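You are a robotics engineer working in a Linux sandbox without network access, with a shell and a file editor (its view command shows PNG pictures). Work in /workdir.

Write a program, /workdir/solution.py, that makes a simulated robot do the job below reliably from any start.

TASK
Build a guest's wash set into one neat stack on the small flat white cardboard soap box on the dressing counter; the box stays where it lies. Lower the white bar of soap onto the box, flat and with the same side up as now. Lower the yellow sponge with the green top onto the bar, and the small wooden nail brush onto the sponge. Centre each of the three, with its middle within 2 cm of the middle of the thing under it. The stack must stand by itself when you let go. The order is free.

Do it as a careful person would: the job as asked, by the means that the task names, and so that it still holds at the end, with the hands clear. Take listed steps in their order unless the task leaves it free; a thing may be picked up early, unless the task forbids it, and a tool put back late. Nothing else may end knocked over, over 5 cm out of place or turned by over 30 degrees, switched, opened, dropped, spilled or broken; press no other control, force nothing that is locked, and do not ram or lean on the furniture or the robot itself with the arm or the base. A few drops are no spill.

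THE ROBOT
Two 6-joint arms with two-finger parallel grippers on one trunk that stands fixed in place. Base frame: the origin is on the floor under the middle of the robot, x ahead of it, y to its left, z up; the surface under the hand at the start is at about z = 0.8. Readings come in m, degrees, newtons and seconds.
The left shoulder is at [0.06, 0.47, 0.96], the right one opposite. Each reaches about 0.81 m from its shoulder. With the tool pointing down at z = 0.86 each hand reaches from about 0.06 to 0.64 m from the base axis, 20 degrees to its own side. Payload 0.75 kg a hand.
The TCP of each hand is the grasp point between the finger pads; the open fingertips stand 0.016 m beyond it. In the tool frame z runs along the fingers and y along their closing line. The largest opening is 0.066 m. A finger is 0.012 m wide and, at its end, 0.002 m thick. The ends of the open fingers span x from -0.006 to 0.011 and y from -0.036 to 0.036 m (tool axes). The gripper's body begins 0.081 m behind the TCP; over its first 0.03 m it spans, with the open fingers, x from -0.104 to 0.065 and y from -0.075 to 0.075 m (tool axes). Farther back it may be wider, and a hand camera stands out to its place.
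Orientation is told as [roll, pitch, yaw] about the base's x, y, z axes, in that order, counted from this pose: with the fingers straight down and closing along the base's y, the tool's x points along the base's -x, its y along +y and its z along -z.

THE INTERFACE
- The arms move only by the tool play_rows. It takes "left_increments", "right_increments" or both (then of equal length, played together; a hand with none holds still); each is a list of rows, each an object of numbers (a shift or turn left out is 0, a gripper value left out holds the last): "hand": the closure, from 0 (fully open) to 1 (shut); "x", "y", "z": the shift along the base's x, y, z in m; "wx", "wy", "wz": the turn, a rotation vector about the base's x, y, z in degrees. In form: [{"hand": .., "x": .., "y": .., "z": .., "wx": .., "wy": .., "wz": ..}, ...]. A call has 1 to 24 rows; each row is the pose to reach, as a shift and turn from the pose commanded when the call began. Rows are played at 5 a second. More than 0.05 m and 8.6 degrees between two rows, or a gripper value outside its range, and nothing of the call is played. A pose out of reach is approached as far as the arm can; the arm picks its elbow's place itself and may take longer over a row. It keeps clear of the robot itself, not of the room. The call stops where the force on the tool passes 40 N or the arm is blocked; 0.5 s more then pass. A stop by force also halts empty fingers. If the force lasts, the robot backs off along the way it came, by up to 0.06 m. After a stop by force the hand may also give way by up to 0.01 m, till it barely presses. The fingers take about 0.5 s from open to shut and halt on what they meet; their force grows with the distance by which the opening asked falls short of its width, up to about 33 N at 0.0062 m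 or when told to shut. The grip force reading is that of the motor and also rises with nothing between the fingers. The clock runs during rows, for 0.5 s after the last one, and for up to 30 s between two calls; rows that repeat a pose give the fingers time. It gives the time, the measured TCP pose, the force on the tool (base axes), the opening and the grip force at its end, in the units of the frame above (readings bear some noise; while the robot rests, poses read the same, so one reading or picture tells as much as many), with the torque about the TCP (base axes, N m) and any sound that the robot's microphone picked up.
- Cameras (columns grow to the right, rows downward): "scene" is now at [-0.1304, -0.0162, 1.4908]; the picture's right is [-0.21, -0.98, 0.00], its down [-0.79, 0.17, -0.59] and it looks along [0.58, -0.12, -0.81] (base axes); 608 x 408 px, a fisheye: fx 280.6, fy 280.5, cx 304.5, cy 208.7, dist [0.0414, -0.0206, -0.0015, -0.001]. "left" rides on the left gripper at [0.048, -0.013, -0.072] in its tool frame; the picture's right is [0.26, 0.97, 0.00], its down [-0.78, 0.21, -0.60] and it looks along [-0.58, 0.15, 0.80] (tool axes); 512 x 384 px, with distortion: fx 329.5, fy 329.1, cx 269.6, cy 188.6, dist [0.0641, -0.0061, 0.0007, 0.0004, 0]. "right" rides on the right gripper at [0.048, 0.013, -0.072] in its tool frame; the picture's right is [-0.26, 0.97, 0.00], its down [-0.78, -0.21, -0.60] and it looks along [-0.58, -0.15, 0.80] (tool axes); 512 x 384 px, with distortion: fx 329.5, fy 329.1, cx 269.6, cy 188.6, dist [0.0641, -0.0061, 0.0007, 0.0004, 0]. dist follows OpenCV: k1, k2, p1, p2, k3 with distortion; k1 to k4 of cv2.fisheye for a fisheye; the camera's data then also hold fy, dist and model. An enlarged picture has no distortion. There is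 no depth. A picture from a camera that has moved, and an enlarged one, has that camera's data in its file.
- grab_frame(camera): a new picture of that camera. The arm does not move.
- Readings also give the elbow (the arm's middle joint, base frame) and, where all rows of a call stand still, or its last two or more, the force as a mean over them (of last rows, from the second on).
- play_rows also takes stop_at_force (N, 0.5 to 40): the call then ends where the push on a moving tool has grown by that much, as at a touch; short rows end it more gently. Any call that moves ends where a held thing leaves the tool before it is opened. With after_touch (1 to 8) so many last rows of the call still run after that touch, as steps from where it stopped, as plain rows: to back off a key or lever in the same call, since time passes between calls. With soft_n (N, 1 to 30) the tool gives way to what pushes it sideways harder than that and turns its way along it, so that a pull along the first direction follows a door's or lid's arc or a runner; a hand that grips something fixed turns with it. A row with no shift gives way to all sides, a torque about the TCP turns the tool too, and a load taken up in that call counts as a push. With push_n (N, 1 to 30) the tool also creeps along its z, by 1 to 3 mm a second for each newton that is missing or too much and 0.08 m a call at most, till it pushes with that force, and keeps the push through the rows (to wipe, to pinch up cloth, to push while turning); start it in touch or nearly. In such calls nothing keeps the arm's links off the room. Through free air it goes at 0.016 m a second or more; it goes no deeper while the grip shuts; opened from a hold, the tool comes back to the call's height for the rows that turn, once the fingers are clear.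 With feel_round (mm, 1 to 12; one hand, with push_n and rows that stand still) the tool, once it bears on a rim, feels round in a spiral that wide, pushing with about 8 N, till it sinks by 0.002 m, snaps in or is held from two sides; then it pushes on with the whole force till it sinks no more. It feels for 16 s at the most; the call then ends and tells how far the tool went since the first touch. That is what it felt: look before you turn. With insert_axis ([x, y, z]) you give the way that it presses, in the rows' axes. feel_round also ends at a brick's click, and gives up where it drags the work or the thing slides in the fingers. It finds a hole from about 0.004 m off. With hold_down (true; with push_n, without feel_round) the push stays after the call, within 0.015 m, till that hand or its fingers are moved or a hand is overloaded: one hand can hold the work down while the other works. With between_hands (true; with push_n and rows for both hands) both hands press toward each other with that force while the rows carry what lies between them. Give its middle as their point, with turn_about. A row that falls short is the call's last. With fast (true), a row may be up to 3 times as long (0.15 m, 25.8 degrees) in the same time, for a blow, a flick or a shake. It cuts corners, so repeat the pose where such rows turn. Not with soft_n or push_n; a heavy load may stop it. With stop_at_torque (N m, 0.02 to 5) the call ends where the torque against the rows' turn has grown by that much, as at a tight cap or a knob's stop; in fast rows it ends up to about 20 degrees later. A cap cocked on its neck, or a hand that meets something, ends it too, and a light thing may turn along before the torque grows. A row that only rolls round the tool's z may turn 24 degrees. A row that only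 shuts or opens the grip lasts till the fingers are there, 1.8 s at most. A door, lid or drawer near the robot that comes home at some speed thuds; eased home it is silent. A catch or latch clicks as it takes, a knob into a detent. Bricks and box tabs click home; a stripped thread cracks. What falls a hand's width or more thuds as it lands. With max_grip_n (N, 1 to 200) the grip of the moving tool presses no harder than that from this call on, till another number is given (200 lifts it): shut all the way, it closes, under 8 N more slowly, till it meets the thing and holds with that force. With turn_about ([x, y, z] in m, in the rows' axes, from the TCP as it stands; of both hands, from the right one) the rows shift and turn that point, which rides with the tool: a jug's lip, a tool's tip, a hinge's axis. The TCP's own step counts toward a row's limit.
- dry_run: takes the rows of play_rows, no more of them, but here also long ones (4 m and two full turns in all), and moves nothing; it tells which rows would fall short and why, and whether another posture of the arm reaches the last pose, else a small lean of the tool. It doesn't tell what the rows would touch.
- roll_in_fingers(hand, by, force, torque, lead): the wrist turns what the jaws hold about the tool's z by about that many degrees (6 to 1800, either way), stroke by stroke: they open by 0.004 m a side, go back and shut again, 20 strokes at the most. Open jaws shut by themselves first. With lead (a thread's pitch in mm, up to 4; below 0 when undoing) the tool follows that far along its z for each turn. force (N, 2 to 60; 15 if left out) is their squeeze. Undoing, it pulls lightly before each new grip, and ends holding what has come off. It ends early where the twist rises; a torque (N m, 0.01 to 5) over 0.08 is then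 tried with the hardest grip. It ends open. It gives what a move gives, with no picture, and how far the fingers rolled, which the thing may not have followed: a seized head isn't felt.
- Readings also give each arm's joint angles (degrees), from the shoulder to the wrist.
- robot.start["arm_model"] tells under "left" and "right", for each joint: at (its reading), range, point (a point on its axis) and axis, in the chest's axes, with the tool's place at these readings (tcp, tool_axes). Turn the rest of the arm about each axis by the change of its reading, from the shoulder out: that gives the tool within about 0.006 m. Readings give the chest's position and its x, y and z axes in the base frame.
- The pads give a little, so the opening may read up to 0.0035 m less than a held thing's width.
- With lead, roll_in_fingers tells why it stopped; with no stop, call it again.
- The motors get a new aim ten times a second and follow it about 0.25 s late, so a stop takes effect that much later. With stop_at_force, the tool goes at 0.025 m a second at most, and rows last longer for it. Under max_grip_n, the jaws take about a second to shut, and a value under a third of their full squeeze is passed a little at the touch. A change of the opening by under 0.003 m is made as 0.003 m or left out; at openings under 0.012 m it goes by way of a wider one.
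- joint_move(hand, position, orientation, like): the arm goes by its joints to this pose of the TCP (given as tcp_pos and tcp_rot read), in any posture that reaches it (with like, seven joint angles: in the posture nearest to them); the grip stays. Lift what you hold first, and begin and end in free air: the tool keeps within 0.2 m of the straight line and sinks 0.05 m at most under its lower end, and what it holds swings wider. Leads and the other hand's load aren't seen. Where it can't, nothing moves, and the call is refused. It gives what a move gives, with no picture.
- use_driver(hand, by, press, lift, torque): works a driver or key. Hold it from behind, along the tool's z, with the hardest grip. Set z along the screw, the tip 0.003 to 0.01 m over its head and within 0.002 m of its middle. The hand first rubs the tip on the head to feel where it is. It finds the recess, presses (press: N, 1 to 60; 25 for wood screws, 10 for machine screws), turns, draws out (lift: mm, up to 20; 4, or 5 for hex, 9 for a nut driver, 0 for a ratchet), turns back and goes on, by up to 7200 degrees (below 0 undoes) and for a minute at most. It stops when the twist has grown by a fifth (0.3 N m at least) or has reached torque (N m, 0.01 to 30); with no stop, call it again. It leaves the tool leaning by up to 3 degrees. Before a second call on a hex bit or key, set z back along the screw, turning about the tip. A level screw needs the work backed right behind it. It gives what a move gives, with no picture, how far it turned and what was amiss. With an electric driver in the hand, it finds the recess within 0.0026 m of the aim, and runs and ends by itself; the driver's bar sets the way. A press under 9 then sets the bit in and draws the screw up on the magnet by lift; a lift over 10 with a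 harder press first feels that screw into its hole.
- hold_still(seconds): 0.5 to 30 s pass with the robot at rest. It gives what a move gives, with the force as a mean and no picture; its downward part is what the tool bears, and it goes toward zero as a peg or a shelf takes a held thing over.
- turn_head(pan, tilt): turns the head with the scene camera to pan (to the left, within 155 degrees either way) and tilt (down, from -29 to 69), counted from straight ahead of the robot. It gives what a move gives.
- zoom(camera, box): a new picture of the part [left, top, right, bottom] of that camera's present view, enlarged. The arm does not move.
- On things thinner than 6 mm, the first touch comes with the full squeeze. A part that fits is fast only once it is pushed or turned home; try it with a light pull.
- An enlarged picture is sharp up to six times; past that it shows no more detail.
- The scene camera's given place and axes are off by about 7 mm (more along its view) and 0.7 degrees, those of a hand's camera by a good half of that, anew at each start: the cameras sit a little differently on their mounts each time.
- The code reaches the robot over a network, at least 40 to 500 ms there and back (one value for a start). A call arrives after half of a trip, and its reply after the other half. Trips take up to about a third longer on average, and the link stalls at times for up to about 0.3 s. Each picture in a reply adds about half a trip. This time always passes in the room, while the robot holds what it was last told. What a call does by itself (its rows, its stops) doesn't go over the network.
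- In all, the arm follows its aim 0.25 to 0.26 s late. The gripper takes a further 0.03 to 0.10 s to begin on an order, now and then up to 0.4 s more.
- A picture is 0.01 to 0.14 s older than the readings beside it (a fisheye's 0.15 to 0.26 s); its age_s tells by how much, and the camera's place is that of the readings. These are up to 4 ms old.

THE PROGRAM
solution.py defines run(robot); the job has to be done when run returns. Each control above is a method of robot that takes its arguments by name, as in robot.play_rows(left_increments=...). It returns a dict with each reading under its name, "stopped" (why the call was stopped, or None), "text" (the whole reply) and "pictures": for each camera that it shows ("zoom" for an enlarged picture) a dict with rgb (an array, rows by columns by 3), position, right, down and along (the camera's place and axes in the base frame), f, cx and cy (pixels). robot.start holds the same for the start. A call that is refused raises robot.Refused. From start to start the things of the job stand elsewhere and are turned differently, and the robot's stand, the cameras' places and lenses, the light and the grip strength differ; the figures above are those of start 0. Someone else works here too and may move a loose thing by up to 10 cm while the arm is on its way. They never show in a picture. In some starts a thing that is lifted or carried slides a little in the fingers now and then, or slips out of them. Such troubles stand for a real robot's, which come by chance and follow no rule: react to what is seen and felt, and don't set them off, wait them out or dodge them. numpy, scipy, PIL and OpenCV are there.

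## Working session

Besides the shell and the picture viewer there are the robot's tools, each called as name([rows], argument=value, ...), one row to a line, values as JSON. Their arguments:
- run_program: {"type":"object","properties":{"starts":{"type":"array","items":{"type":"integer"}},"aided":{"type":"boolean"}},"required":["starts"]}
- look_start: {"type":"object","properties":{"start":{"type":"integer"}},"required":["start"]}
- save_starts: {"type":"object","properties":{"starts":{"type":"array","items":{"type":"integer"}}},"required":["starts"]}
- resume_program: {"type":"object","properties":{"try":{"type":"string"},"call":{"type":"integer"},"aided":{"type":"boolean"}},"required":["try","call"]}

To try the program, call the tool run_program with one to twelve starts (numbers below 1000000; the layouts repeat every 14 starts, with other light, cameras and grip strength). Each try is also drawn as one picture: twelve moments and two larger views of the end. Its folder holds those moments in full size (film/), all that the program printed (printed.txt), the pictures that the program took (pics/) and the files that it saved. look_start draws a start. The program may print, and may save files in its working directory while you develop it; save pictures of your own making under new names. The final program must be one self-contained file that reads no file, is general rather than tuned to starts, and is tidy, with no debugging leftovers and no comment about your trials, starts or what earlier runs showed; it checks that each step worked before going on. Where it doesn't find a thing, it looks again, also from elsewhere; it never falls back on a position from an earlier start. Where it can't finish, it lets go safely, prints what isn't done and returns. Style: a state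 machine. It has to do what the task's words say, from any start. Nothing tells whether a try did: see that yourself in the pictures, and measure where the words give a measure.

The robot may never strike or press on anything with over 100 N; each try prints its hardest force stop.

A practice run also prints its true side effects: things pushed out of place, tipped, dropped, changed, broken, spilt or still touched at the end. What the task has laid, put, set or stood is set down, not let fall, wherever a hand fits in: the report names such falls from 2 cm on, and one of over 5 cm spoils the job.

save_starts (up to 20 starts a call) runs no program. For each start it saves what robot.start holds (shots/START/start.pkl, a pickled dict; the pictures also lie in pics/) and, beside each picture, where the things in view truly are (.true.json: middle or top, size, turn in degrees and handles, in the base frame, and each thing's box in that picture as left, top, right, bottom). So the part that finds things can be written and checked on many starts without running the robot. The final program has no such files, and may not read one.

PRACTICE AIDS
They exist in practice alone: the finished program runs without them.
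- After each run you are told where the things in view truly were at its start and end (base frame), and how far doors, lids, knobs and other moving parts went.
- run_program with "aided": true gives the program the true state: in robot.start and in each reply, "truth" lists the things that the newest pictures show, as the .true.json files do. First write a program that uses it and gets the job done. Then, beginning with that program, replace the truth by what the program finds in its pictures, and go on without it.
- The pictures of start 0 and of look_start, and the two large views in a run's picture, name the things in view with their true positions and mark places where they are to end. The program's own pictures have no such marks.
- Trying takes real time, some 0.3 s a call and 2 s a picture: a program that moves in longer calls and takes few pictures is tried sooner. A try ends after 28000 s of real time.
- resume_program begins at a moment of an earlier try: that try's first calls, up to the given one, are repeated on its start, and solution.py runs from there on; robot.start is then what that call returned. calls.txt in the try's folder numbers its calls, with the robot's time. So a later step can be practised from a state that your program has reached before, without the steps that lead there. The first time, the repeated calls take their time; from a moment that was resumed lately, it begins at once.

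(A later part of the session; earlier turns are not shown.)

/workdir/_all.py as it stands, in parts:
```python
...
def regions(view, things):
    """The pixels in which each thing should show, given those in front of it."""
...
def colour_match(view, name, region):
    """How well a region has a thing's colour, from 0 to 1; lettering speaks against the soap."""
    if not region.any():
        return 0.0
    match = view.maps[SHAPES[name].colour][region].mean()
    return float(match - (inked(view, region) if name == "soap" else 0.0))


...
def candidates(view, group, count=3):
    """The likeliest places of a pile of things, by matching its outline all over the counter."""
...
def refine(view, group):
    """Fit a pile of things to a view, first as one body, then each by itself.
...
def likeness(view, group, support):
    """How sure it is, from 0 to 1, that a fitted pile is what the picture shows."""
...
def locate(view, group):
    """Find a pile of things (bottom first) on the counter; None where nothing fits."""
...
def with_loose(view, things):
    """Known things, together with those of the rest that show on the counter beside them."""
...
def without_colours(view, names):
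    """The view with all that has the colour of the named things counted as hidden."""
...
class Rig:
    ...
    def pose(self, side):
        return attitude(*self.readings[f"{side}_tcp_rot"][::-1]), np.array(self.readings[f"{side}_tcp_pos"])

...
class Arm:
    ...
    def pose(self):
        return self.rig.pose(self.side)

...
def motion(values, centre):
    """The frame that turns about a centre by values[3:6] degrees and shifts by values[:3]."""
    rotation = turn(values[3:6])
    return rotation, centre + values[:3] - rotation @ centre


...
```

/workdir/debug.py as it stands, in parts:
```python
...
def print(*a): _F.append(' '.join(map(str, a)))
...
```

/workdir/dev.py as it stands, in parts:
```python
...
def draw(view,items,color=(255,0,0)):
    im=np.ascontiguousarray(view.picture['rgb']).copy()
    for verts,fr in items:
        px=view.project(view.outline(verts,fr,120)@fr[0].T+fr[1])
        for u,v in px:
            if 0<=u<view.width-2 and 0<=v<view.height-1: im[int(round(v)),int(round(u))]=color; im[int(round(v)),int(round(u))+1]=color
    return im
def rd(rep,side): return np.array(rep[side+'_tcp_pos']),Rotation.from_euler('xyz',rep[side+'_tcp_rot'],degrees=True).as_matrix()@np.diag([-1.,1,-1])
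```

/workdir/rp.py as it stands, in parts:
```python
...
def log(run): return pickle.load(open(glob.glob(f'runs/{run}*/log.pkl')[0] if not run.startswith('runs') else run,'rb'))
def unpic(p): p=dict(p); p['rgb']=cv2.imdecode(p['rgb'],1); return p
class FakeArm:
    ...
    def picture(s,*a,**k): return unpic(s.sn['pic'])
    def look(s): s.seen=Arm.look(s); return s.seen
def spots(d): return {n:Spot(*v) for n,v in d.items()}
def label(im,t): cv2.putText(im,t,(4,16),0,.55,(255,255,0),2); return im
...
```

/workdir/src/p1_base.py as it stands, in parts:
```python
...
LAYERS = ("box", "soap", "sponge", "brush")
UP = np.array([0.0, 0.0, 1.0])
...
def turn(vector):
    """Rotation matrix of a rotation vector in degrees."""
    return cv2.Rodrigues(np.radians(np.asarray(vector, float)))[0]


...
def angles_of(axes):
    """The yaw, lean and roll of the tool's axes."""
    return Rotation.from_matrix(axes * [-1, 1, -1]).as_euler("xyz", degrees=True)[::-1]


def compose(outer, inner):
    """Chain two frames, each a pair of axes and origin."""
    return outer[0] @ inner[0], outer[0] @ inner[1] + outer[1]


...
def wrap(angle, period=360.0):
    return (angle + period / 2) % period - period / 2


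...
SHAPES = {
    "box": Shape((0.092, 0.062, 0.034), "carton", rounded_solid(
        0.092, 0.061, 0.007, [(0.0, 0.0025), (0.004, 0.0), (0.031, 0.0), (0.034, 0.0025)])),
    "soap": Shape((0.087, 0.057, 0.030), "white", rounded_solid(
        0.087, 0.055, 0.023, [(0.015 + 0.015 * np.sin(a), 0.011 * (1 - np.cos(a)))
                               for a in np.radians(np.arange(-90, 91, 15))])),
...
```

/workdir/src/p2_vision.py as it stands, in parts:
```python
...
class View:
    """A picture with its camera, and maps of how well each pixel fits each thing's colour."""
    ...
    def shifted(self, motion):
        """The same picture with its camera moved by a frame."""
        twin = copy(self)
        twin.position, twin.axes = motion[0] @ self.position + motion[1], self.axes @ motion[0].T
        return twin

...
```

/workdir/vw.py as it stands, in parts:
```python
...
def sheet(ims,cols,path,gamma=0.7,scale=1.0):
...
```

```bash
cd /workdir && ls runs | tail -12; cat sm.py t_sv.py rp.py dev.py vw.py ed.py; python sm.py runs/017_start33 ; grep -v '^   #' runs/017_start33/log.txt | head -70
```

```text
016_start28
016_start29
016_start30
016_start31
017_start32
017_start33
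017_start34
017_start35
017_start36
017_start37
017_start38
017_start39
import sys,glob,re
for r in sys.argv[1:]:
    f=glob.glob(f'runs/{r}*/log.txt')[0]; print('==',f); out=''
    for l in open(f):
        l=re.sub(r'\s+',' ',l.rstrip()).replace('[ ','[').replace(' ]',']').replace('. ',' ').replace('.]',']')
        if l.startswith(' MOVE'): out+='\n'+l[6:].replace(',800,',',')
        elif l.startswith(' hand'): out+=' |'+re.sub(r'hand |yaw |tilt |w 0','',l)
        elif l.startswith(' at '): out+=' |'+l
        elif l.startswith(' stack') : out+=' => '+l[6:]
        elif not l.startswith(' '): out+=' !! '+l[:60]
    print(out)
from rp import *
import sys,glob
redo='-r' in sys.argv
for r in [a for a in sys.argv[1:] if a[0]!='-']:
  for f in sorted(glob.glob(f'runs/{r}*/log.pkl')):
    out=[]; last=None
    for e in log(f):
        if e[0]!='survey' or len(e[2])<2: continue
        S=interpret(View(unpic(e[1])),spots(e[2])) if redo else spots(e[3]); T=e[4]
        if 'box' not in S: out.append('none'); continue
        n=[k for k in LAYERS if k in S and (k=='box' or S[k].z>.81)]
        if n==last: continue
        last=n; F=turn(UP*T['box'][1])
        out.append(' '.join('%s(%.0f,%.0f)'%(k[:3],*(((S[k].point-S['box'].point)-(T[k][0]-T['box'][0]))@F*1e3)[:2]) for k in n[1:]))
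    print(f[5:-8],' | '.join(out))
from dev import *
import glob
def log(run): return pickle.load(open(glob.glob(f'runs/{run}*/log.pkl')[0] if not run.startswith('runs') else run,'rb'))
def unpic(p): p=dict(p); p['rgb']=cv2.imdecode(p['rgb'],1); return p
class FakeArm:
    def __init__(s,sn): s.sn=sn; s.pose=sn['pose']; s.opening=sn['opening']; s.side=sn['side']; s.camera_offset=sn['offset']; s.counter=sn['counter']; s.rig=s
    def picture(s,*a,**k): return unpic(s.sn['pic'])
    def look(s): s.seen=Arm.look(s); return s.seen
def spots(d): return {n:Spot(*v) for n,v in d.items()}
def label(im,t): cv2.putText(im,t,(4,16),0,.55,(255,255,0),2); return im
def show(e):
    if e[0]=='survey':
        v=View(unpic(e[1])); return draw(v,[(SHAPES[n].vertices,s.frame) for n,s in spots(e[3]).items()])
    a=FakeArm(e[1]); v=a.look()
    if e[0]=='sight': return label(draw(v.shifted(motion(e[5],a.pose[1])),[(SHAPES[n].vertices,s.frame) for n,s in spots(e[2]).items()]),f"#{e[1]['n']} {e[6]}")
    return label(draw(v,[(SHAPES[e[2]].vertices,compose(a.pose,e[4] or e[3]))]),f"#{e[1]['n']} held")
def pick(L,ns): return [e for e in L if e[0] in('sight','held') and e[1]['n'] in ns]
import glob,os
_src=''.join(open(f).read() for f in sorted(glob.glob('/workdir/src/p*.py')))
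open('/workdir/_all.py','w').write(_src)
from _all import *
import _all
from vw import *; from data import *
np.set_printoptions(suppress=True,linewidth=200,precision=2)
def draw(view,items,color=(255,0,0)):
    im=np.ascontiguousarray(view.picture['rgb']).copy()
    for verts,fr in items:
        px=view.project(view.outline(verts,fr,120)@fr[0].T+fr[1])
        for u,v in px:
            if 0<=u<view.width-2 and 0<=v<view.height-1: im[int(round(v)),int(round(u))]=color; im[int(round(v)),int(round(u))+1]=color
    return im
def rd(rep,side): return np.array(rep[side+'_tcp_pos']),Rotation.from_euler('xyz',rep[side+'_tcp_rot'],degrees=True).as_matrix()@np.diag([-1.,1,-1])
import cv2,numpy as np,pickle
def sheet(ims,cols,path,gamma=0.7,scale=1.0):
    h=max(i.shape[0] for i in ims); w=max(i.shape[1] for i in ims)
    rows=(len(ims)+cols-1)//cols
    S=np.zeros((rows*h,cols*w,3),'u1')
    for k,i in enumerate(ims):
        if i.ndim==2: i=np.dstack([i]*3)
        S[k//cols*h:k//cols*h+i.shape[0],k%cols*w:k%cols*w+i.shape[1]]=i
    S=(255*(S/255)**gamma).astype('u1')
    if scale!=1: S=cv2.resize(S,None,fx=scale,fy=scale,interpolation=cv2.INTER_AREA)
    cv2.imwrite(path,S[...,::-1])
def sub(path, old, new, count=1):
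    path='/workdir/src/'+{'1':'p1_base','2':'p2_vision','3':'p3_survey','4':'p4_plan','5':'p5_arm','6':'p6_job'}[str(path)]+'.py'
    s=open(path).read(); assert old in s, (path, old[:70]); open(path,'w').write(s.replace(old,new,count))
def block(path, start, end, new):
    path='/workdir/src/'+{'1':'p1_base','2':'p2_vision','3':'p3_survey','4':'p4_plan','5':'p5_arm','6':'p6_job'}[str(path)]+'.py'
    s=open(path).read(); a=s.index(start); b=s.index(end,a+1) if end else len(s); open(path,'w').write(s[:a]+new+s[b:])
 PREPARE #0 t 0.0
   cal left True [-0.6 -1.1 -3.8]
   cal right True [ 3.1 -2.5  1.4]
 SURVEY #7 t 11.5
   seen box(516,149,800,y102) soap(451,-58,800,y1) sponge(374,100,800,y0) brush(382,28,800,y-0) | true soap(437,-55,815,y0,t0) box(497,147,817,y102,t0) sponge(361,99,816,y180,t+0) brush(368,29,817,y0,t0)
   stack 
 PLAN #9 t 13.1
 MOVE soap right 0 20 (451,-58,800,y-179) (370,-70,800,y-90)
 APPROACH #9 t 13.1
 GRASP #30 t 38.5
   hand grasp #37 [-0.8  0.7 -0.3] yaw 0 tilt 1 w 0.0528
 CARRY #37 t 46.9
   hand carry #41 [ 2.7 -0.7 -1.3] yaw 2 tilt 8 w 0.0528
 LOWER #41 t 57.2
 RELEASE #55 t 73.8
   at [ 0.3  0.9 -1.2] [-0.2 -0.3 -0.8]
   hand down #55 [ 2.3 -0.9 -0.7] yaw 1 tilt 4 w 0.0529
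   before 
 RETREAT #63 t 85.5
 SURVEY #65 t 91.1
   seen box(516,149,800,y102) soap(367,-67,800,y87) sponge(374,100,800,y0) brush(382,28,800,y-0) | true soap(356,-64,815,y89,t0) box(497,147,817,y102,t0) sponge(361,99,816,y180,t+0) brush(368,29,817,y0,t0)
   stack 
 PLAN #67 t 92.3
 MOVE soap left 0 28 (367,-67,800,y87) (516,149,834,y102)
 AIM #67 t 92.3
 APPROACH #84 t 113.4
 GRASP #105 t 133.0
   hand grasp #113 [ 0.3 -2.2 -0.3] yaw 1 tilt 2 w 0.053
 CARRY #113 t 142.6
   hand carry #115 [-1.  -2.7 -1.9] yaw 0 tilt 4 w 0.053
 LOWER #115 t 146.6
 RELEASE #127 t 160.1
   at [ 0.8 -0.7  2.3] [ 0.1 -0.6  0.8]
   hand down #127 [-0.7 -1.6 -1.8] yaw 0 tilt 3 w 0.0528
   before soap(-1,0,32,y1,t3)
 RETREAT #135 t 172.1
 SURVEY #137 t 179.1
   seen box(516,149,800,y101) soap(553,155,800,y104) sponge(374,100,800,y0) brush(382,28,800,y-0) | true soap(497,146,849,y103,t0) box(497,147,817,y102,t0) sponge(361,99,816,y180,t+0) brush(368,29,817,y0,t0)
   stack soap(-1,0,32,y1,t0)
 PLAN #139 t 180.2
 MOVE soap left 0 20 (553,155,800,y104) (516,149,834,y101)
 AIM #139 t 180.2
AIM: the box is not where it was
 RECOVER #141 t 185.9
 RETREAT #148 t 195.5
 SURVEY #150 t 202.1
   seen box(516,149,800,y102) soap(553,155,800,y103) sponge(374,100,800,y0) brush(382,28,800,y-0) | true soap(497,146,849,y103,t0) box(497,147,817,y102,t0) sponge(361,99,816,y180,t+0) brush(368,29,817,y0,t0)
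   stack soap(-1,0,32,y1,t0)
 PLAN #152 t 203.3
 MOVE soap left 0 28 (553,155,800,y103) (516,149,834,y102)
 AIM #152 t 203.3
 APPROACH #169 t 225.0
APPROACH: the soap is not where it was
 RECOVER #172 t 228.5
 RETREAT #179 t 238.2
 SURVEY #181 t 245.5
   seen box(516,149,800,y101) soap(553,155,800,y103) sponge(374,100,800,y0) brush(382,28,800,y-0) | true soap(497,146,849,y103,t0) box(497,147,817,y102,t0) sponge(361,99,816,y180,t+0) brush(368,29,817,y0,t0)
   stack soap(-1,0,32,y1,t0)
 PLAN #183 t 246.7
 MOVE soap left 0 35 (553,155,800,y103) (516,149,834,y101)
 AIM #183 t 246.7
 APPROACH #200 t 269.3
APPROACH: the soap is not where it was
 RECOVER #203 t 272.6
 RETREAT #210 t 282.4
 SURVEY #212 t 289.4
   seen box(516,149,800,y101) soap(553,155,800,y103) sponge(374,100,800,y0) brush(382,28,800,y-0) | true soap(497,146,849,y103,t0) box(497,147,817,y102,t0) sponge(361,99,816,y180,t+0) brush(368,29,817,y0,t0)
   stack soap(-1,0,32,y1,t0)
 PLAN #214 t 290.5
 MOVE soap left 0 20 (553,155,800,y103) (516,149,834,y101)Traceback (most recent call last):
  File "/workdir/sm.py", line 3, in <module>
    f=glob.glob(f'runs/{r}*/log.txt')[0]; print('==',f); out=''
      ~~~~~~~~~~~~~~~~~~~~~~~~~~~~~~~^^^
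IndexError: list index out of range
```

```bash
cd /workdir && cat > t_33.py <<'E'
from rp import *
L=log('017_start33')
sv=[e for e in L if e[0]=='survey']
e=sv[2]; v=View(unpic(e[1])); pile=spots(e[2]); print(pile)
ims=[]
for height in (2,1):
    vv=without_colours(v,LAYERS[max(height,2):])
    g={n:pile[n] for n in LAYERS[:height]}
    for guess in candidates(vv,g):
        f,s=refine(vv,guess); print(height,{n:np.round([x.x*1e3,x.y*1e3,x.yaw]) for n,x in f.items()},s,likeness(vv,f,s))
    st=locate(vv,g)
    if st is None: print('none'); continue
    th=with_loose(v,st)
    print({n:(r.sum(),round(colour_match(v,n,r),2)) for n,r in regions(v,th).items()})
    ims.append(draw(v,[(SHAPES[n].vertices,s.frame) for n,s in th.items()]))
ims.append(v.picture['rgb'])
sheet(ims,2,'v/a.png',gamma=1)
E
python t_33.py
```

```text
{'box': Spot(x=np.float64(0.51593775565986), y=np.float64(0.14899897842847704), z=np.float64(0.8), yaw=np.float64(102.05227686072374)), 'soap': Spot(x=np.float64(0.51593775565986), y=np.float64(0.14899897842847704), z=np.float64(0.8340000000000001), yaw=np.float64(102.05227686072374))}
2 {'box': array([516., 149., 102.]), 'soap': array([516., 149., 102.])} {'box': Support(in_sight=np.float64(0.5555555555555556), confirmed=np.float64(1.0)), 'soap': Support(in_sight=np.float64(0.3888888888888889), confirmed=np.float64(1.0))} 0.989765465259552
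2 {'box': array([553., 155., -83.]), 'soap': array([553., 155., -83.])} {'box': Support(in_sight=np.float64(0.5777777777777777), confirmed=np.float64(0.5192307692307693)), 'soap': Support(in_sight=np.float64(0.3888888888888889), confirmed=np.float64(0.0))} 0.2929900499253437
2 {'box': array([494., 144., -82.]), 'soap': array([494., 144., -82.])} {'box': Support(in_sight=np.float64(0.5777777777777777), confirmed=np.float64(0.21153846153846154)), 'soap': Support(in_sight=np.float64(0.37777777777777777), confirmed=np.float64(0.029411764705882353))} 0.37791183130564054
{'box': (np.int64(1499), 0.99), 'brush': (np.int64(1925), 0.96), 'sponge': (np.int64(3948), 0.93), 'soap': (np.int64(2076), 0.98)}
1 {'box': array([516., 149., 101.])} {'box': Support(in_sight=np.float64(1.0), confirmed=np.float64(0.7555555555555555))} 0.8696196602450477
1 {'box': array([539., 153., -80.])} {'box': Support(in_sight=np.float64(1.0), confirmed=np.float64(0.6444444444444445))} 0.2986427737606896
1 {'box': array([525., 183., 179.])} {'box': Support(in_sight=np.float64(1.0), confirmed=np.float64(0.18888888888888888))} 0.10064309901661339
{'soap': (np.int64(620), 0.96), 'box': (np.int64(2982), 0.98), 'brush': (np.int64(1925), 0.96), 'sponge': (np.int64(3948), 0.93)}
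```

View /workdir/v/a.png

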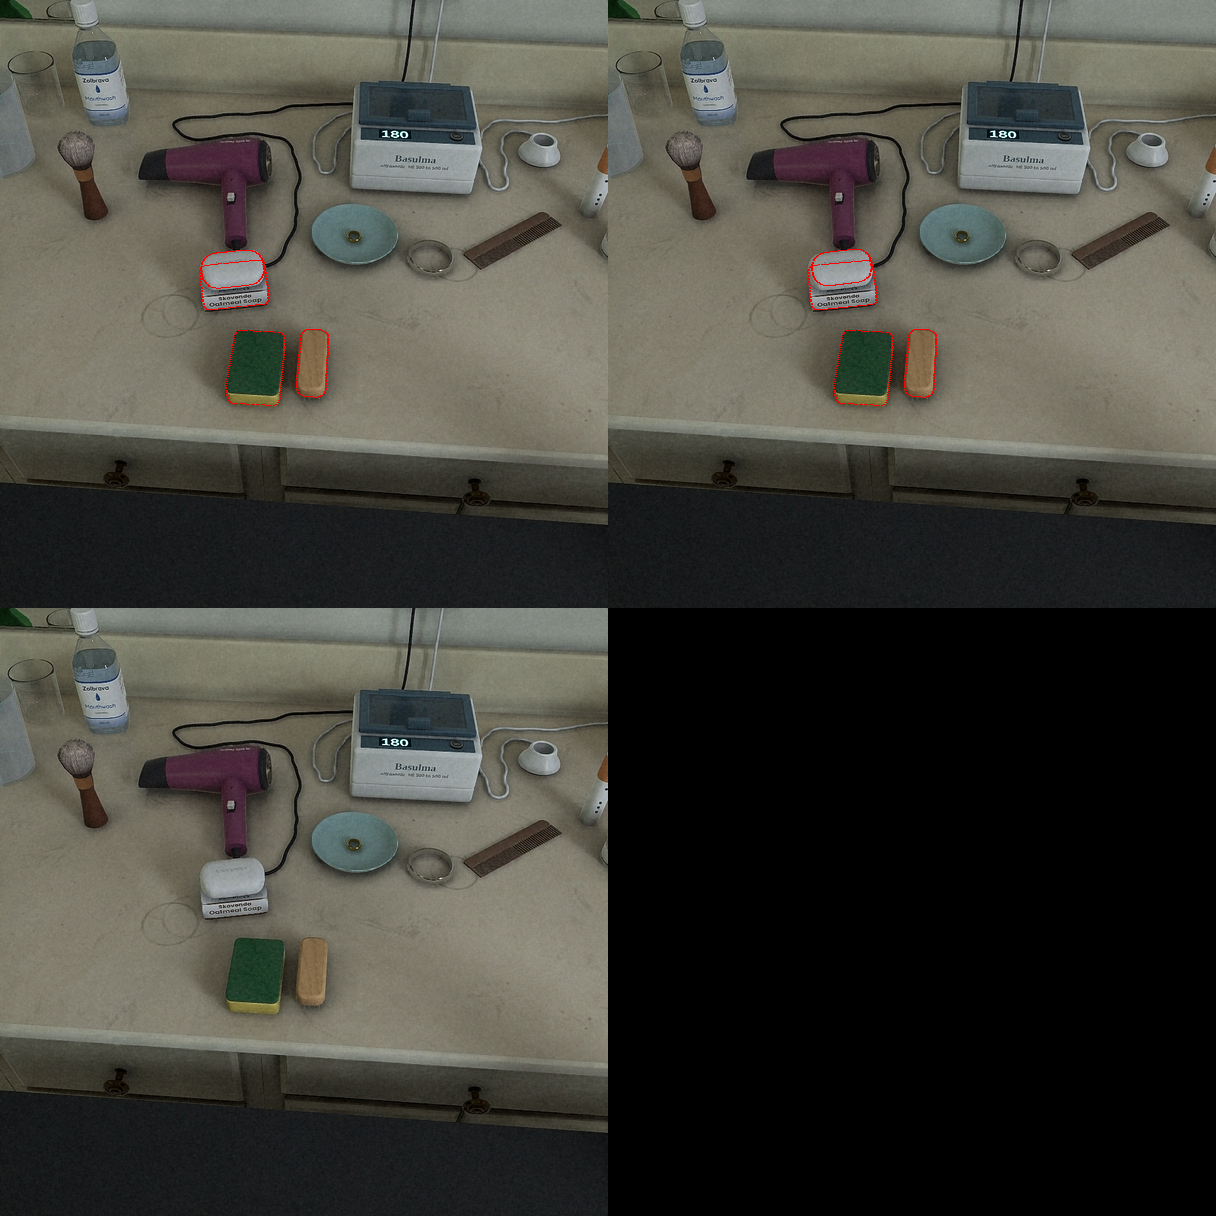

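```bash
cd /workdir && python sm.py 017_start32 017_start34 017_start35 017_start36 017_start37 017_start38 017_start39; python t_sv.py 017
```

```text
== runs/017_start32/log.txt
 => 
soap left 0 35 (527,26,y-179) (516,124,834,y160) !! APPROACH: the soap has moved => 
soap left 0 28 (452,21,y-178) (516,125,834,y160) | grasp #86 [0.2 -2 -0.3] 0 1 .053 | carry #88 [0.3 -2.4 1.9] 1 4 .053 | at [1.4 -0.4 3.3] [0.1 -0.8 -0.6] | down #101 [-0.4 -1.2 1.6] -1 1 .053 =>  soap(-0,3,32,y10,t0)
sponge left 45 12 (473,248,y-179) (516,126,864,y160) | grasp #153 [-0.7 -0.2 0.9] -2 +3 .0377 | carry #155 [-0.1 -2.3 1.3] 0 +4 .0377 | at [-0.9 -0 -2.5] [-0 -1 -1.8] | down #163 [0.2 -1.6 -0.2] -1 +3 .0377 =>  soap(-0,3,32,y10,t0) sponge(-3,7,30,y-2,t+5)
brush right 0 20 (427,-98,y-180) (430,-55,y-75) | grasp #204 [-0.4 -0.9 0.2] 2 1 .035 | carry #207 [-6.8 3.4 12.6] 0 2 .0349 | at [0.9 1.3 14.3] [-0.2 -0.2 -0.3] | down #216 [-6.1 2.2 12.5] 1 3 .0349 =>  soap(-0,3,32,y10,t0) sponge(-3,7,30,y-2,t+5)
brush left 0 35 (419,-57,y109) (511,127,896,y160) | grasp #279 [0.4 -1.6 0.5] 1 1 .035 | carry #283 [1.8 -4 -3] 2 2 .0349 | at [0.9 0.6 2.4] [-0.2 -1.5 -0.7] | down #298 [1.4 -2.9 -3.3] 1 3 .0349 =>  soap(-0,3,32,y10,t0) sponge(-1,6,30,y-5,t+4) brush(5,-0,33,y4,t8) !! The stack stands.
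== runs/017_start34/log.txt
 => 
soap right 0 20 (440,-123,y-179) (340,35,y-90) | grasp #38 [-0.1 -0.4 -0.2] 0 1 .053 !! CARRY: a move was stopped: stopped in row 6 (right hand): th => 
soap right 0 28 (442,-130,y174) (340,35,y-90) | grasp #81 [-0.3 -0.3 -0.4] 1 12 .0541 | carry #85 [6.6 -4.6 -4.2] 3 12 .0534 | at [-0 -1.2 -5.3] [-1.1 -0.9 -3.1] | down #101 [5.7 -2.8 -3.7] 3 10 .0534 => 
soap left 0 20 (341,42,y90) (468,92,834,y-175) | grasp #160 [-0.4 -0.1 -0.2] 0 10 .053 | carry #164 [3.8 -1.7 -4.6] 2 11 .053 | at [-0.3 0 4.6] [-0.3 -1.6 -1.8] | down #174 [4.2 -1.1 -4.9] 1 8 .0527 =>  soap(2,-1,32,y0,t11)
sponge left 45 12 (348,147,y-179) (468,92,864,y176) !! GRASP: the sponge is not in the fingers =>  soap(2,-1,32,y0,t11)
sponge left 45 12 (355,150,y-176) (468,92,864,y176) | grasp #273 [0.4 -0.1 0.4] -6 +1 .036 | carry #275 [0.7 -4.3 0.9] -4 +1 .036 | at [-0.2 0.6 -1.3] [-0.7 -0.4 -3.3] | down #282 [-0.2 -3.2 0.5] -4 +2 .036 =>  soap(2,-1,32,y0,t11) sponge(-2,-7,30,y-11,t+6)
brush left 0 28 (332,-62,y-180) (468,94,896,y177) | grasp #342 [-7.2 -0.4 14.6] 0 0 .0343 | carry #344 [-6.9 -4 16.7] 3 6 .0343 | at [1.4 0.9 15.5] [-0.8 -0.9 -1.9] | down #352 [-7.3 -3 16.8] 2 4 .0343 =>  soap(1,2,32,y0,t0) sponge(-5,-3,31,y-11,t+0) brush(2,-7,33,y1,t1) !! The stack stands.
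== runs/017_start35/log.txt
 => 
soap left 0 28 (490,6,y180) (409,114,834,y166) | grasp #57 [0 -2.4 0.1] -1 0 .0533 | carry #59 [-1.2 -2.3 -0.5] 1 3 .0533 | at [0.8 -1.6 4] [-0.2 -0.7 -0.3] | down #71 [-0.2 -3.3 -1.1] 1 2 .0533 =>  soap(1,1,32,y0,t0)
sponge left 45 12 (423,204,y0) (410,114,864,y166) | grasp #125 [-0.5 0.4 -0.1] -2 +2 .0392 | carry #128 [1 -1.3 3.6] -3 +2 .0392 | at [-0.7 0.4 -2.2] [-0.7 -0.4 -2.2] | down #137 [2.4 -1.7 2.9] -2 +1 .0392 =>  soap(1,1,32,y0,t0) sponge(-5,6,30,y-3,t+5)
brush left 0 20 (317,28,y-180) (406,115,896,y165) !! APPROACH: the brush has moved =>  soap(1,1,32,y0,t0) sponge(-5,6,30,y-3,t+5)
brush left 0 28 (320,-28,y178) (405,115,896,y166) | grasp #228 [-0.5 -2.5 -0.6] 0 1 .0349 | carry #230 [-2.2 -2.1 -0.8] 0 2 .0349 | at [0.1 -0.4 -0.9] [-1.3 -2.2 -2.2] | down #244 [-1.7 -2.3 -1.8] 1 2 .0349 =>  soap(1,1,32,y0,t0) sponge(-3,3,31,y3,t+4) brush(-6,10,31,y-5,t11) !! The stack stands.
== runs/017_start36/log.txt
 => 
soap right 0 28 (493,-22,y-179) (355,80,y-90) | grasp #39 [-0.6 2.8 0] 0 1 .0536 | carry #43 [-8.6 0.9 7.9] 3 9 .053 | at [0.5 2.2 11.9] [-0.1 0.3 -0.3] | down #50 [-9.8 1.4 8.6] 3 3 .053 => 
soap left 0 20 (351,81,y88) (500,111,834,y90) | grasp #108 [-0.9 1.4 -0.6] 1 2 .0542 | carry #110 [-1 -1.4 -0] 2 4 .0542 | at [2.5 -0.9 2.3] [0.3 -0.6 0.2] | down #122 [-0.6 -0.5 -1.1] 2 1 .0541 =>  soap(-1,1,32,y1,t0)
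sponge left -45 12 (406,198,y0) (500,111,864,y-110) !! GRASP: the sponge is not in the fingers =>  soap(-1,1,32,y1,t0)
sponge left 45 12 (401,202,y179) (500,111,864,y70) !! APPROACH: a move was stopped: stopped in row 2 (left hand):  =>  soap(-1,1,32,y1,t0)
sponge left -45 12 (401,202,y-1) (500,111,864,y-110) | grasp #275 [1.6 0.2 -1.1] 1 +3 .0376 !! CARRY: a move was stopped: stopped in row 10 (left hand): th =>  soap(-1,1,32,y1,t0)
sponge left -45 19 (439,178,y-116) (500,111,864,y-110) !! GRASP: the sponge is not in the fingers =>  soap(-1,1,32,y1,t0)
sponge left 45 19 (433,179,y66) (500,111,864,y80) | grasp #384 [5.8 2.2 1.9] -2 +1 .0228 | carry #386 [6.2 -0.6 0.6] 0 +1 .0228 | at [0.3 0.3 -1.7] [0.6 -4.1 1.8] | down #395 [6.3 0.9 -0.2] 0 +1 .0228 =>  soap(-1,1,32,y1,t0) sponge(-1,0,31,y-11,t+0)
brush right 0 20 (336,-96,y5) (355,-70,y-90) | grasp #434 [-0.3 -0.8 -0.3] 0 1 .0355 | carry #436 [-1.9 0.7 -1] -2 6 .0355 | at [-0.4 -1.5 0.7] [-0.2 -0.8 -0.7] | down #448 [-2 1.3 -0.2] -3 1 .0354 =>  soap(-1,1,32,y1,t0) sponge(-1,0,31,y-11,t+0)
brush left 0 28 (357,-73,y91) (500,109,896,y80) | grasp #508 [-0.1 0.5 -0.4] 1 1 .0352 | carry #511 [-3.4 -3.1 3.1] 2 3 .035 | at [-0.4 -0.3 0.9] [2.2 -3.1 4.6] | down #524 [-2.7 -3.3 3.2] 1 6 .035 =>  soap(-1,1,32,y1,t0) sponge(-2,1,31,y-10,t+5) brush(1,11,31,y-0,t11) !! The stack stands.
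== runs/017_start37/log.txt
 => 
soap right 0 20 (489,-109,y180) (370,-70,y-90) | grasp #36 [0.9 -1.8 -1.3] 0 1 .0534 | carry #40 [6.7 -0.1 -1.5] 0 3 .0534 | at [1.5 1 -4.5] [-0.2 -0.7 -0.7] | down #56 [6.9 0.1 -2.3] 0 2 .0532 => 
soap left 0 28 (378,-69,y88) (418,67,834,y-170) | grasp #116 [-0.4 0 -0.6] 0 0 .0543 | carry #120 [-11.6 2 9] 1 5 .053 | at [1.1 -1.7 11.1] [-0.4 -0.4 -0.4] | down #129 [-10.3 2.1 6.2] 1 6 .0532 =>  soap(1,3,32,y1,t0)
sponge left 45 12 (399,286,y0) (418,65,864,y7) | grasp #185 [-0.5 -0.5 -1.4] -3 +1 .0376 | carry #187 [1.3 -0.8 -2.2] -1 +1 .0376 | at [-0.2 -0 -1.2] [0.5 -0.2 2.1] | down #198 [1 -0 -1.9] -2 +1 .0376 =>  soap(1,3,32,y1,t0) sponge(1,-0,31,y-4,t+1)
brush left 0 20 (370,171,y-180) (417,65,896,y-172) | grasp #254 [-0.5 -0.8 0] 0 1 .0353 | carry #256 [0.8 -1.7 -0.2] 1 2 .0353 | at [0 1 -4.3] [-0.9 -1.2 -3] | down #266 [0.8 -1.2 -4.4] 1 5 .035 =>  soap(1,3,32,y1,t0) sponge(1,-1,31,y-3,t+0) brush(1,-5,33,y0,t1) !! The stack stands.
== runs/017_start38/log.txt
 => 
soap right 0 28 (514,-41,y-179) (490,-10,y-90) | grasp #45 [-1 -3 -0.2] 1 2 .0528 | carry #49 [-18.2 -10.1 -4.6] 1 4 .0528 | at [1.5 1.6 3.2] [-0.1 0.1 0] | down #61 [-17.8 -11.7 -5.4] 0 0 .0525 => 
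soap left 0 28 (480,-2,y90) (374,114,834,y176) !! APPROACH: the soap has moved => 
brush left 0 28 (359,-54,y180) (520,215,y60) | grasp #139 [-0.1 -0.1 -0.1] 0 1 .0351 | carry #143 [-0.7 -0.4 1.6] 0 0 .0351 | at [0.9 -0.4 1.1] [0.4 0.3 0.6] | down #156 [-1 -0.1 0.7] 0 0 .0351 => 
soap right 0 20 (460,-54,y-96) (385,-25,y-90) | grasp #198 [-0.3 -1.8 0.3] -1 10 .0533 | carry #200 [-2.9 -1.1 -1.3] 0 12 .0533 | at [1 0.7 -0.2] [-0.3 -0.6 -0.1] | down #214 [-2.5 -1.4 -1.1] 0 9 .053 => 
soap left 0 20 (385,-26,y89) (374,114,834,y176) | grasp #274 [-0.3 -0.3 -0.4] 0 10 .053 | carry #278 [-0.7 -0.7 0.6] 1 9 .053 | at [0.4 -1.1 2.3] [-0.4 -0.9 -0.9] | down #290 [-0.6 0.3 -1] 0 8 .0528 =>  soap(-1,1,32,y0,t0)
sponge left 45 12 (406,263,y1) (374,114,864,y176) | grasp #344 [-0.2 -0.3 0.2] -1 +2 .0377 | carry #347 [0.5 -0.2 -1.1] -2 +4 .0377 | at [-0.3 0.1 -1.1] [-0.4 0.1 -2.4] | down #357 [0.4 -0.1 -1.3] -2 +4 .0377 =>  soap(-1,1,32,y0,t0) sponge(-2,-4,31,y0,t+0)
brush left 0 20 (523,220,y61) (377,113,896,y177) | grasp #414 [-0.3 0.7 -0.7] 1 1 .0351 | carry #418 [0.1 -0.3 -0.5] 0 3 .0351 | at [0.4 -0.2 -1.6] [-0.7 -1.9 -2.2] | down #428 [0.4 0.6 -0.6] 0 3 .0351 =>  soap(-1,1,32,y0,t0) sponge(-4,-3,31,y-1,t+0) brush(3,1,33,y1,t1) !! The stack stands.
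== runs/017_start39/log.txt
 => 
brush left 0 10 (474,51,y179) (355,275,y90) | grasp #37 [-0.8 0.4 -0.4] 0 1 .035 | carry #41 [0.4 -7 6.3] -1 2 .035 | at [0.8 0 6] [0 -0.9 1] | down #52 [1 -6.6 6.4] -1 1 .035 => 
soap left 0 28 (395,-20,y-179) (464,124,834,y171) | grasp #108 [0.4 0.2 0.3] 0 0 .0536 | carry #110 [1.4 -1.1 4.3] 1 8 .053 | at [1.6 -1.5 7.8] [-0.5 -0.3 -0.6] | down #120 [0.5 -0.3 3.4] 0 7 .053 =>  soap(2,0,32,y-1,t0)
sponge left 45 12 (353,147,y-179) (467,124,864,y170) | grasp #174 [7 -0.1 3.1] -2 +3 .0226 | carry #176 [8.9 -0 4.4] 0 +7 .0224 | at [-0.7 0 -2.2] [-0.5 -0.3 -2.2] | down #185 [9.9 0.8 -1.4] -1 +1 .0224 =>  soap(2,0,32,y-1,t0) sponge(6,10,30,y-1,t+4)
brush left 0 20 (359,283,y-90) (470,125,896,y169) | grasp #239 [0.6 -1.2 -0.4] 0 1 .035 | carry #241 [5.8 2.9 0.1] -1 2 .035 | at [1.4 -0.6 0.8] [-0.1 -1.7 -1.2] | down #254 [5.1 3.4 -0.1] -1 3 .035 =>  soap(2,1,32,y-1,t0) sponge(5,11,29,y2,t+5) brush(-1,-3,34,y-3,t10) !! The stack stands.
017_start32 soa(-1,3) | soa(-1,3) spo(2,2) | soa(-1,3) spo(4,1) bru(4,1)
017_start33 
017_start34 soa(2,-1) | soa(2,-1) spo(0,-1) | soa(1,2) spo(1,1) bru(2,-1)
017_start35 soa(1,1) | soa(1,1) spo(1,2) | soa(1,1) spo(1,-0) bru(4,1)
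017_start36 soa(-1,1) | soa(-1,1) spo(-0,-1) | soa(-1,1) spo(-0,-2) bru(0,-2)
017_start37 soa(-1,-3) | soa(-1,-3) spo(1,-1) | soa(-1,-3) spo(0,-0) bru(0,0)
017_start38 soa(1,-1) | soa(1,-1) spo(-1,-1) | soa(1,-1) spo(-0,-1) bru(-1,-0)
017_start39 soa(2,0) | soa(2,0) spo(2,1) | soa(2,1) spo(1,1) bru(-1,0)
```

```bash
cd /workdir && cat > t_sg.py <<'E'
from rp import *
import sys
for r in sys.argv[1:]:
  for f in sorted(glob.glob(f'runs/{r}*/log.pkl')):
    L=log(f); C=[e for e in L if e[0]=='call']
    for i,e in enumerate(C):
        if e[3].get('max_grip_n',200)<100:
            side='left' if 'left_increments' in e[3] else 'right'
            out=[]
            p,R=rd(C[i-1][4],side); c,y,t=C[i-1][6]['sponge']
            s=[x for x in L if x[0]=='sight' and x[1]['n']<=e[1]][-1]
            F=turn(UP*y)
            for k in range(i,min(i+4,len(C))):
                q=C[k]; c2,y2,t2=q[6]['sponge']; p2,R2=rd(q[4],side)
                H=turn(UP*angles_of(R)[0])
                out.append(f"w{q[4][side+'_gripper_width']*1e3:.1f} f{q[4][side+'_grip_force']} d{np.round((c2-c)@H*1e3).astype(int)} y{wrap(y2-y,180):.0f}")
            print(f[5:-8],e[1],'yawrel',round(wrap(angles_of(R)[0]+s[5][5]-y,180)),'dt',round(e[4]['clock']-C[i-1][4]['clock'],1),' | '.join(out))
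E
python t_sg.py 015 016 017; grep -n "stopped" runs/017_start36/log.txt | cut -c1-400
```

```text
016_start28 124 yawrel 44 dt 4.1 w39.8 f2.4 d[0 0 0] y-1 | w39.8 f2.4 d[0 0 0] y-1 | w39.8 f2.5 d[-1 -1  1] y-1 | w37.8 f3.4 d[-1  4  7] y0
016_start29 120 yawrel -45 dt 3.9 w37.0 f2.9 d[0 0 0] y0 | w37.0 f3.1 d[1 1 0] y0 | w37.0 f3.0 d[1 1 2] y-1 | w37.0 f3.2 d[ 1  1 11] y-1
016_start30 247 yawrel -45 dt 4.0 w39.4 f2.4 d[-1  1  0] y2 | w39.4 f2.8 d[-1  1  0] y2 | w39.4 f2.8 d[-1  1  0] y2 | w39.4 f2.5 d[4 1 8] y2
016_start31 192 yawrel 45 dt 3.9 w38.2 f2.3 d[-2 -2  0] y-3 | w38.2 f2.5 d[-2 -2  1] y-3 | w38.2 f2.6 d[-3  0  1] y-3 | w38.2 f2.7 d[-3 -2  1] y-4
016_start31 262 yawrel -45 dt 4.5 w30.2 f2.3 d[-6  1  0] y-6 | w30.2 f2.8 d[-6  1  0] y-10 | w30.2 f3.3 d[-6  1  1] y-8 | w30.2 f2.3 d[-3 -3  7] y-7
017_start32 148 yawrel 46 dt 3.5 w37.7 f2.7 d[1 0 0] y-3 | w37.7 f3.1 d[ 1 -1  0] y-3 | w37.7 f2.7 d[ 1 -1  0] y-3 | w37.7 f3.0 d[0 1 4] y-1
017_start34 221 yawrel 45 dt 4.9 w23.5 f2.4 d[-6  1  0] y-1 | w23.5 f3.1 d[-6  1  0] y-3 | w19.4 f3.8 d[-6  2  2] y-1 | w19.4 f3.5 d[-6  1  7] y-1
017_start34 268 yawrel 46 dt 3.5 w39.4 f3.5 d[-1 -1  0] y-4 | w36.0 f2.8 d[-1 -1  0] y-6 | w36.0 f3.2 d[-1 -1  0] y-7 | w36.0 f3.1 d[0 1 6] y-6
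017_start35 120 yawrel 45 dt 4.0 w39.2 f2.9 d[0 0 0] y-2 | w39.2 f2.4 d[0 0 0] y-2 | w39.2 f2.8 d[-1  1  0] y-2 | w39.2 f3.1 d[-1 -1  2] y-2
017_start36 171 yawrel -45 dt 3.8 w32.0 f2.6 d[-4  2  0] y-6 | w32.0 f2.4 d[-4  2  0] y-5 | w32.0 f2.2 d[-4  2  0] y-8 | w29.1 f2.8 d[-2  1  4] y-5
017_start36 269 yawrel -45 dt 3.5 w39.4 f2.5 d[0 0 0] y1 | w37.6 f3.3 d[-1  1  0] y1 | w37.6 f3.3 d[-1  1  0] y1 | w37.6 f2.6 d[1 1 4] y1
017_start36 326 yawrel -44 dt 2.8 w52.5 f3.0 d[0 1 0] y1 | w65.3 f0.0 d[0 1 0] y1 | w65.3 f0.1 d[0 1 0] y1 | w65.6 f0.1 d[0 1 0] y1
017_start36 379 yawrel 47 dt 4.0 w30.9 f2.2 d[-3  4  0] y-8 | w25.8 f2.9 d[-6  4  0] y-4 | w22.8 f2.5 d[-6  4  1] y-2 | w22.8 f2.6 d[-8  3  8] y-2
017_start37 180 yawrel 46 dt 3.2 w39.9 f2.1 d[0 0 0] y-3 | w37.6 f3.3 d[-1 -1  0] y-3 | w37.6 f3.0 d[ 0 -1  1] y-3 | w37.6 f2.7 d[ 1 -4  8] y-3
017_start38 339 yawrel 47 dt 3.4 w37.7 f2.6 d[0 0 0] y-1 | w37.7 f2.6 d[0 0 0] y0 | w37.7 f2.8 d[ 0 -1  1] y-1 | w37.7 f3.0 d[0 0 9] y-1
017_start39 169 yawrel 45 dt 5.0 w22.8 f2.7 d[-7  0  0] y-2 | w22.8 f3.1 d[-7  0  0] y-2 | w22.6 f2.3 d[-7  0  0] y-1 | w22.6 f2.1 d[-6  2  5] y-1
109:APPROACH: a move was stopped: stopped in row 2 (left hand): the force on the tool passed its limit at 40 N (the readings are from after the stop); the commanded pose is now the measured one
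137:CARRY: a move was stopped: stopped in row 10 (left hand): the held thing left the tool; the commanded pose is now the measured one
```

```bash
cd /workdir && grep -n -i -B1 -A14 "sponge" src_v1/p6_job.py | head -120; grep -n -i "sponge" src_v1/p4_plan.py; head -c 700 exp9.py; head -c 900 exp10.py; ls runs | tr '\n' ' '
```

```text
24:GRIPS = {"soap": Grip(0.066, 0.007, 200), "sponge": Grip(0.066, 0.008, 6), "brush": Grip(0.056, 0.012, 200)}
165:    The sponge rocks on the soap's domed top, so the brush goes over the soap's ridge to balance it.
168:    if name == "sponge":

def _exp(robot):
    job = Job(robot); job.prepare(); job.survey()
    arm = job.arm = job.arms['left']
    spot = job.things['sponge']; group = {'sponge': spot}
    obstacles = job.obstacles('sponge')
    def grip_pose(corner, lean, d, tips=0.007):
        sx, sy = corner; F = spot.frame[0]
        fwd = F @ np.array([sx, sy, 0]) / np.sqrt(2)
        axes = attitude(np.degrees(np.arctan2(fwd[1], fwd[0])), lean)
        return axes, spot.point + F @ [0.048 * sx, 0.033 * sy, tips] - fwd * d - axes @ [0.0085, 0, FINGERTIP]
    def cost(corner, lean):
        axes, p = grip_pose(corner, lean, 0.027)
        st, _, bend, twist = posture('left', axes, p + UP * 0.07)
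        room = min(o.clearanc
def _exp(robot):
    job = Job(robot); arm = job.arms['left']
    rows = [dict(x=0.03 * k) for k in range(1, 16)] + [dict(x=0.45, y=0.03 * k) for k in range(1, 4)]
    def odd(r): _print({k: v for k, v in r.items() if k not in ('pictures', 'text') and not k.startswith(('right', 'chest', 'left_joint', 'left_elb', 'head'))}, '|', r['text'][:260])
    odd(robot.dry_run(left_increments=rows))
    odd(robot.play_rows(left_increments=rows))
    odd(robot.play_rows(left_increments=[dict(x=-0.02), dict(x=-0.04), dict(x=-0.04)]))
_run = _exp
002_start0 003_start0 004_start0 005_start3 006_start1 006_start2 006_start23 006_start25 006_start26 006_start27 006_start4 006_start5 006_start6 006_start7 007_start7 008_start3 008_start5 008_start6 008_start7 009_start5 009_start6 010_start3 010_start5 010_start6 011_start3 011_start5 012_start3 012_start5 012_start6 012_start7 013_start3 013_start5 013_start6 013_start7 014_start5 014_start6 015_start0 016_start28 016_start29 016_start30 016_start31 017_start32 017_start33 017_start34 017_start35 017_start36 017_start37 017_start38 017_start39 
```

```bash
cd /workdir && cat > t_v.py <<'E'
from rp import *
import sys
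ims=[]
for a in sys.argv[1:]:
    r,ns=a.split(':'); L=log(r)
    for n in map(int,ns.split(',')):
        e=min([e for e in L if e[0] in('sight','pic')],key=lambda e:abs(e[1]['n']-n))
        ar=FakeArm(e[1]); v=ar.look()
        if e[0]=='sight': im=draw(v.shifted(motion(e[5],ar.pose[1])),[(SHAPES[k].vertices,s.frame) for k,s in spots(e[2]).items()])
        else: im=draw(v,[(SHAPES[e[2]].vertices,compose(ar.pose,e[3]))]) if e[3] is not None else v.picture['rgb'].copy()
        ims.append(label(im,f"{r[-2:]} #{e[1]['n']} {e[0]}"))
sheet(ims,3,'v/a.png',gamma=0.8,scale=0.8)
E
python t_v.py 017_start39:168,174 017_start38:338,344 017_start36:170,325; sed -n 100,110p runs/017_start36/log.txt | cut -c1-200
```

```text
   #206 sponge [1.0] t [ 6.1 -5.7  8.6] w [ 4.4  0.4 -2.7] z 898
   #208 sponge [1.0] t [ 4.9 -6.4  8. ] w [ 4.6  0.5 -2.9] z 879
   #210 sponge [1.0] t [ 1.6 -2.6  7. ] w [ 4.5  0.5 -3.3] z 860
   #212 sponge [1.0] t [ 0.9 -1.6  8.1] w [ 4.5  0.5 -4. ] z 853
   #214 sponge [1.0] t [ 0.2 -0.9  7.8] w [ 4.6  0.5 -4.2] z 841
   #216 sponge [1.0] t [-0.5  0.   7.4] w [ 4.6  0.5 -4.3] z 830
   #218 sponge [1.0] t [-0.9  0.5  7.4] w [ 4.6  0.5 -4.4] z 820
   #220 sponge [0.98] t [-1.2  0.8  7.5] w [ 4.6  0.5 -4.4] z 818
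   #222 sponge [0.98] t [-1.4  0.7  7.5] w [ 4.6  0.5 -4.5] z 817
APPROACH: a move was stopped: stopped in row 2 (left hand): the force on the tool passed its limit at 40 N (the readings are from after the stop); the commanded pose is now the measured one
 RECOVER #223 t 263.2
```

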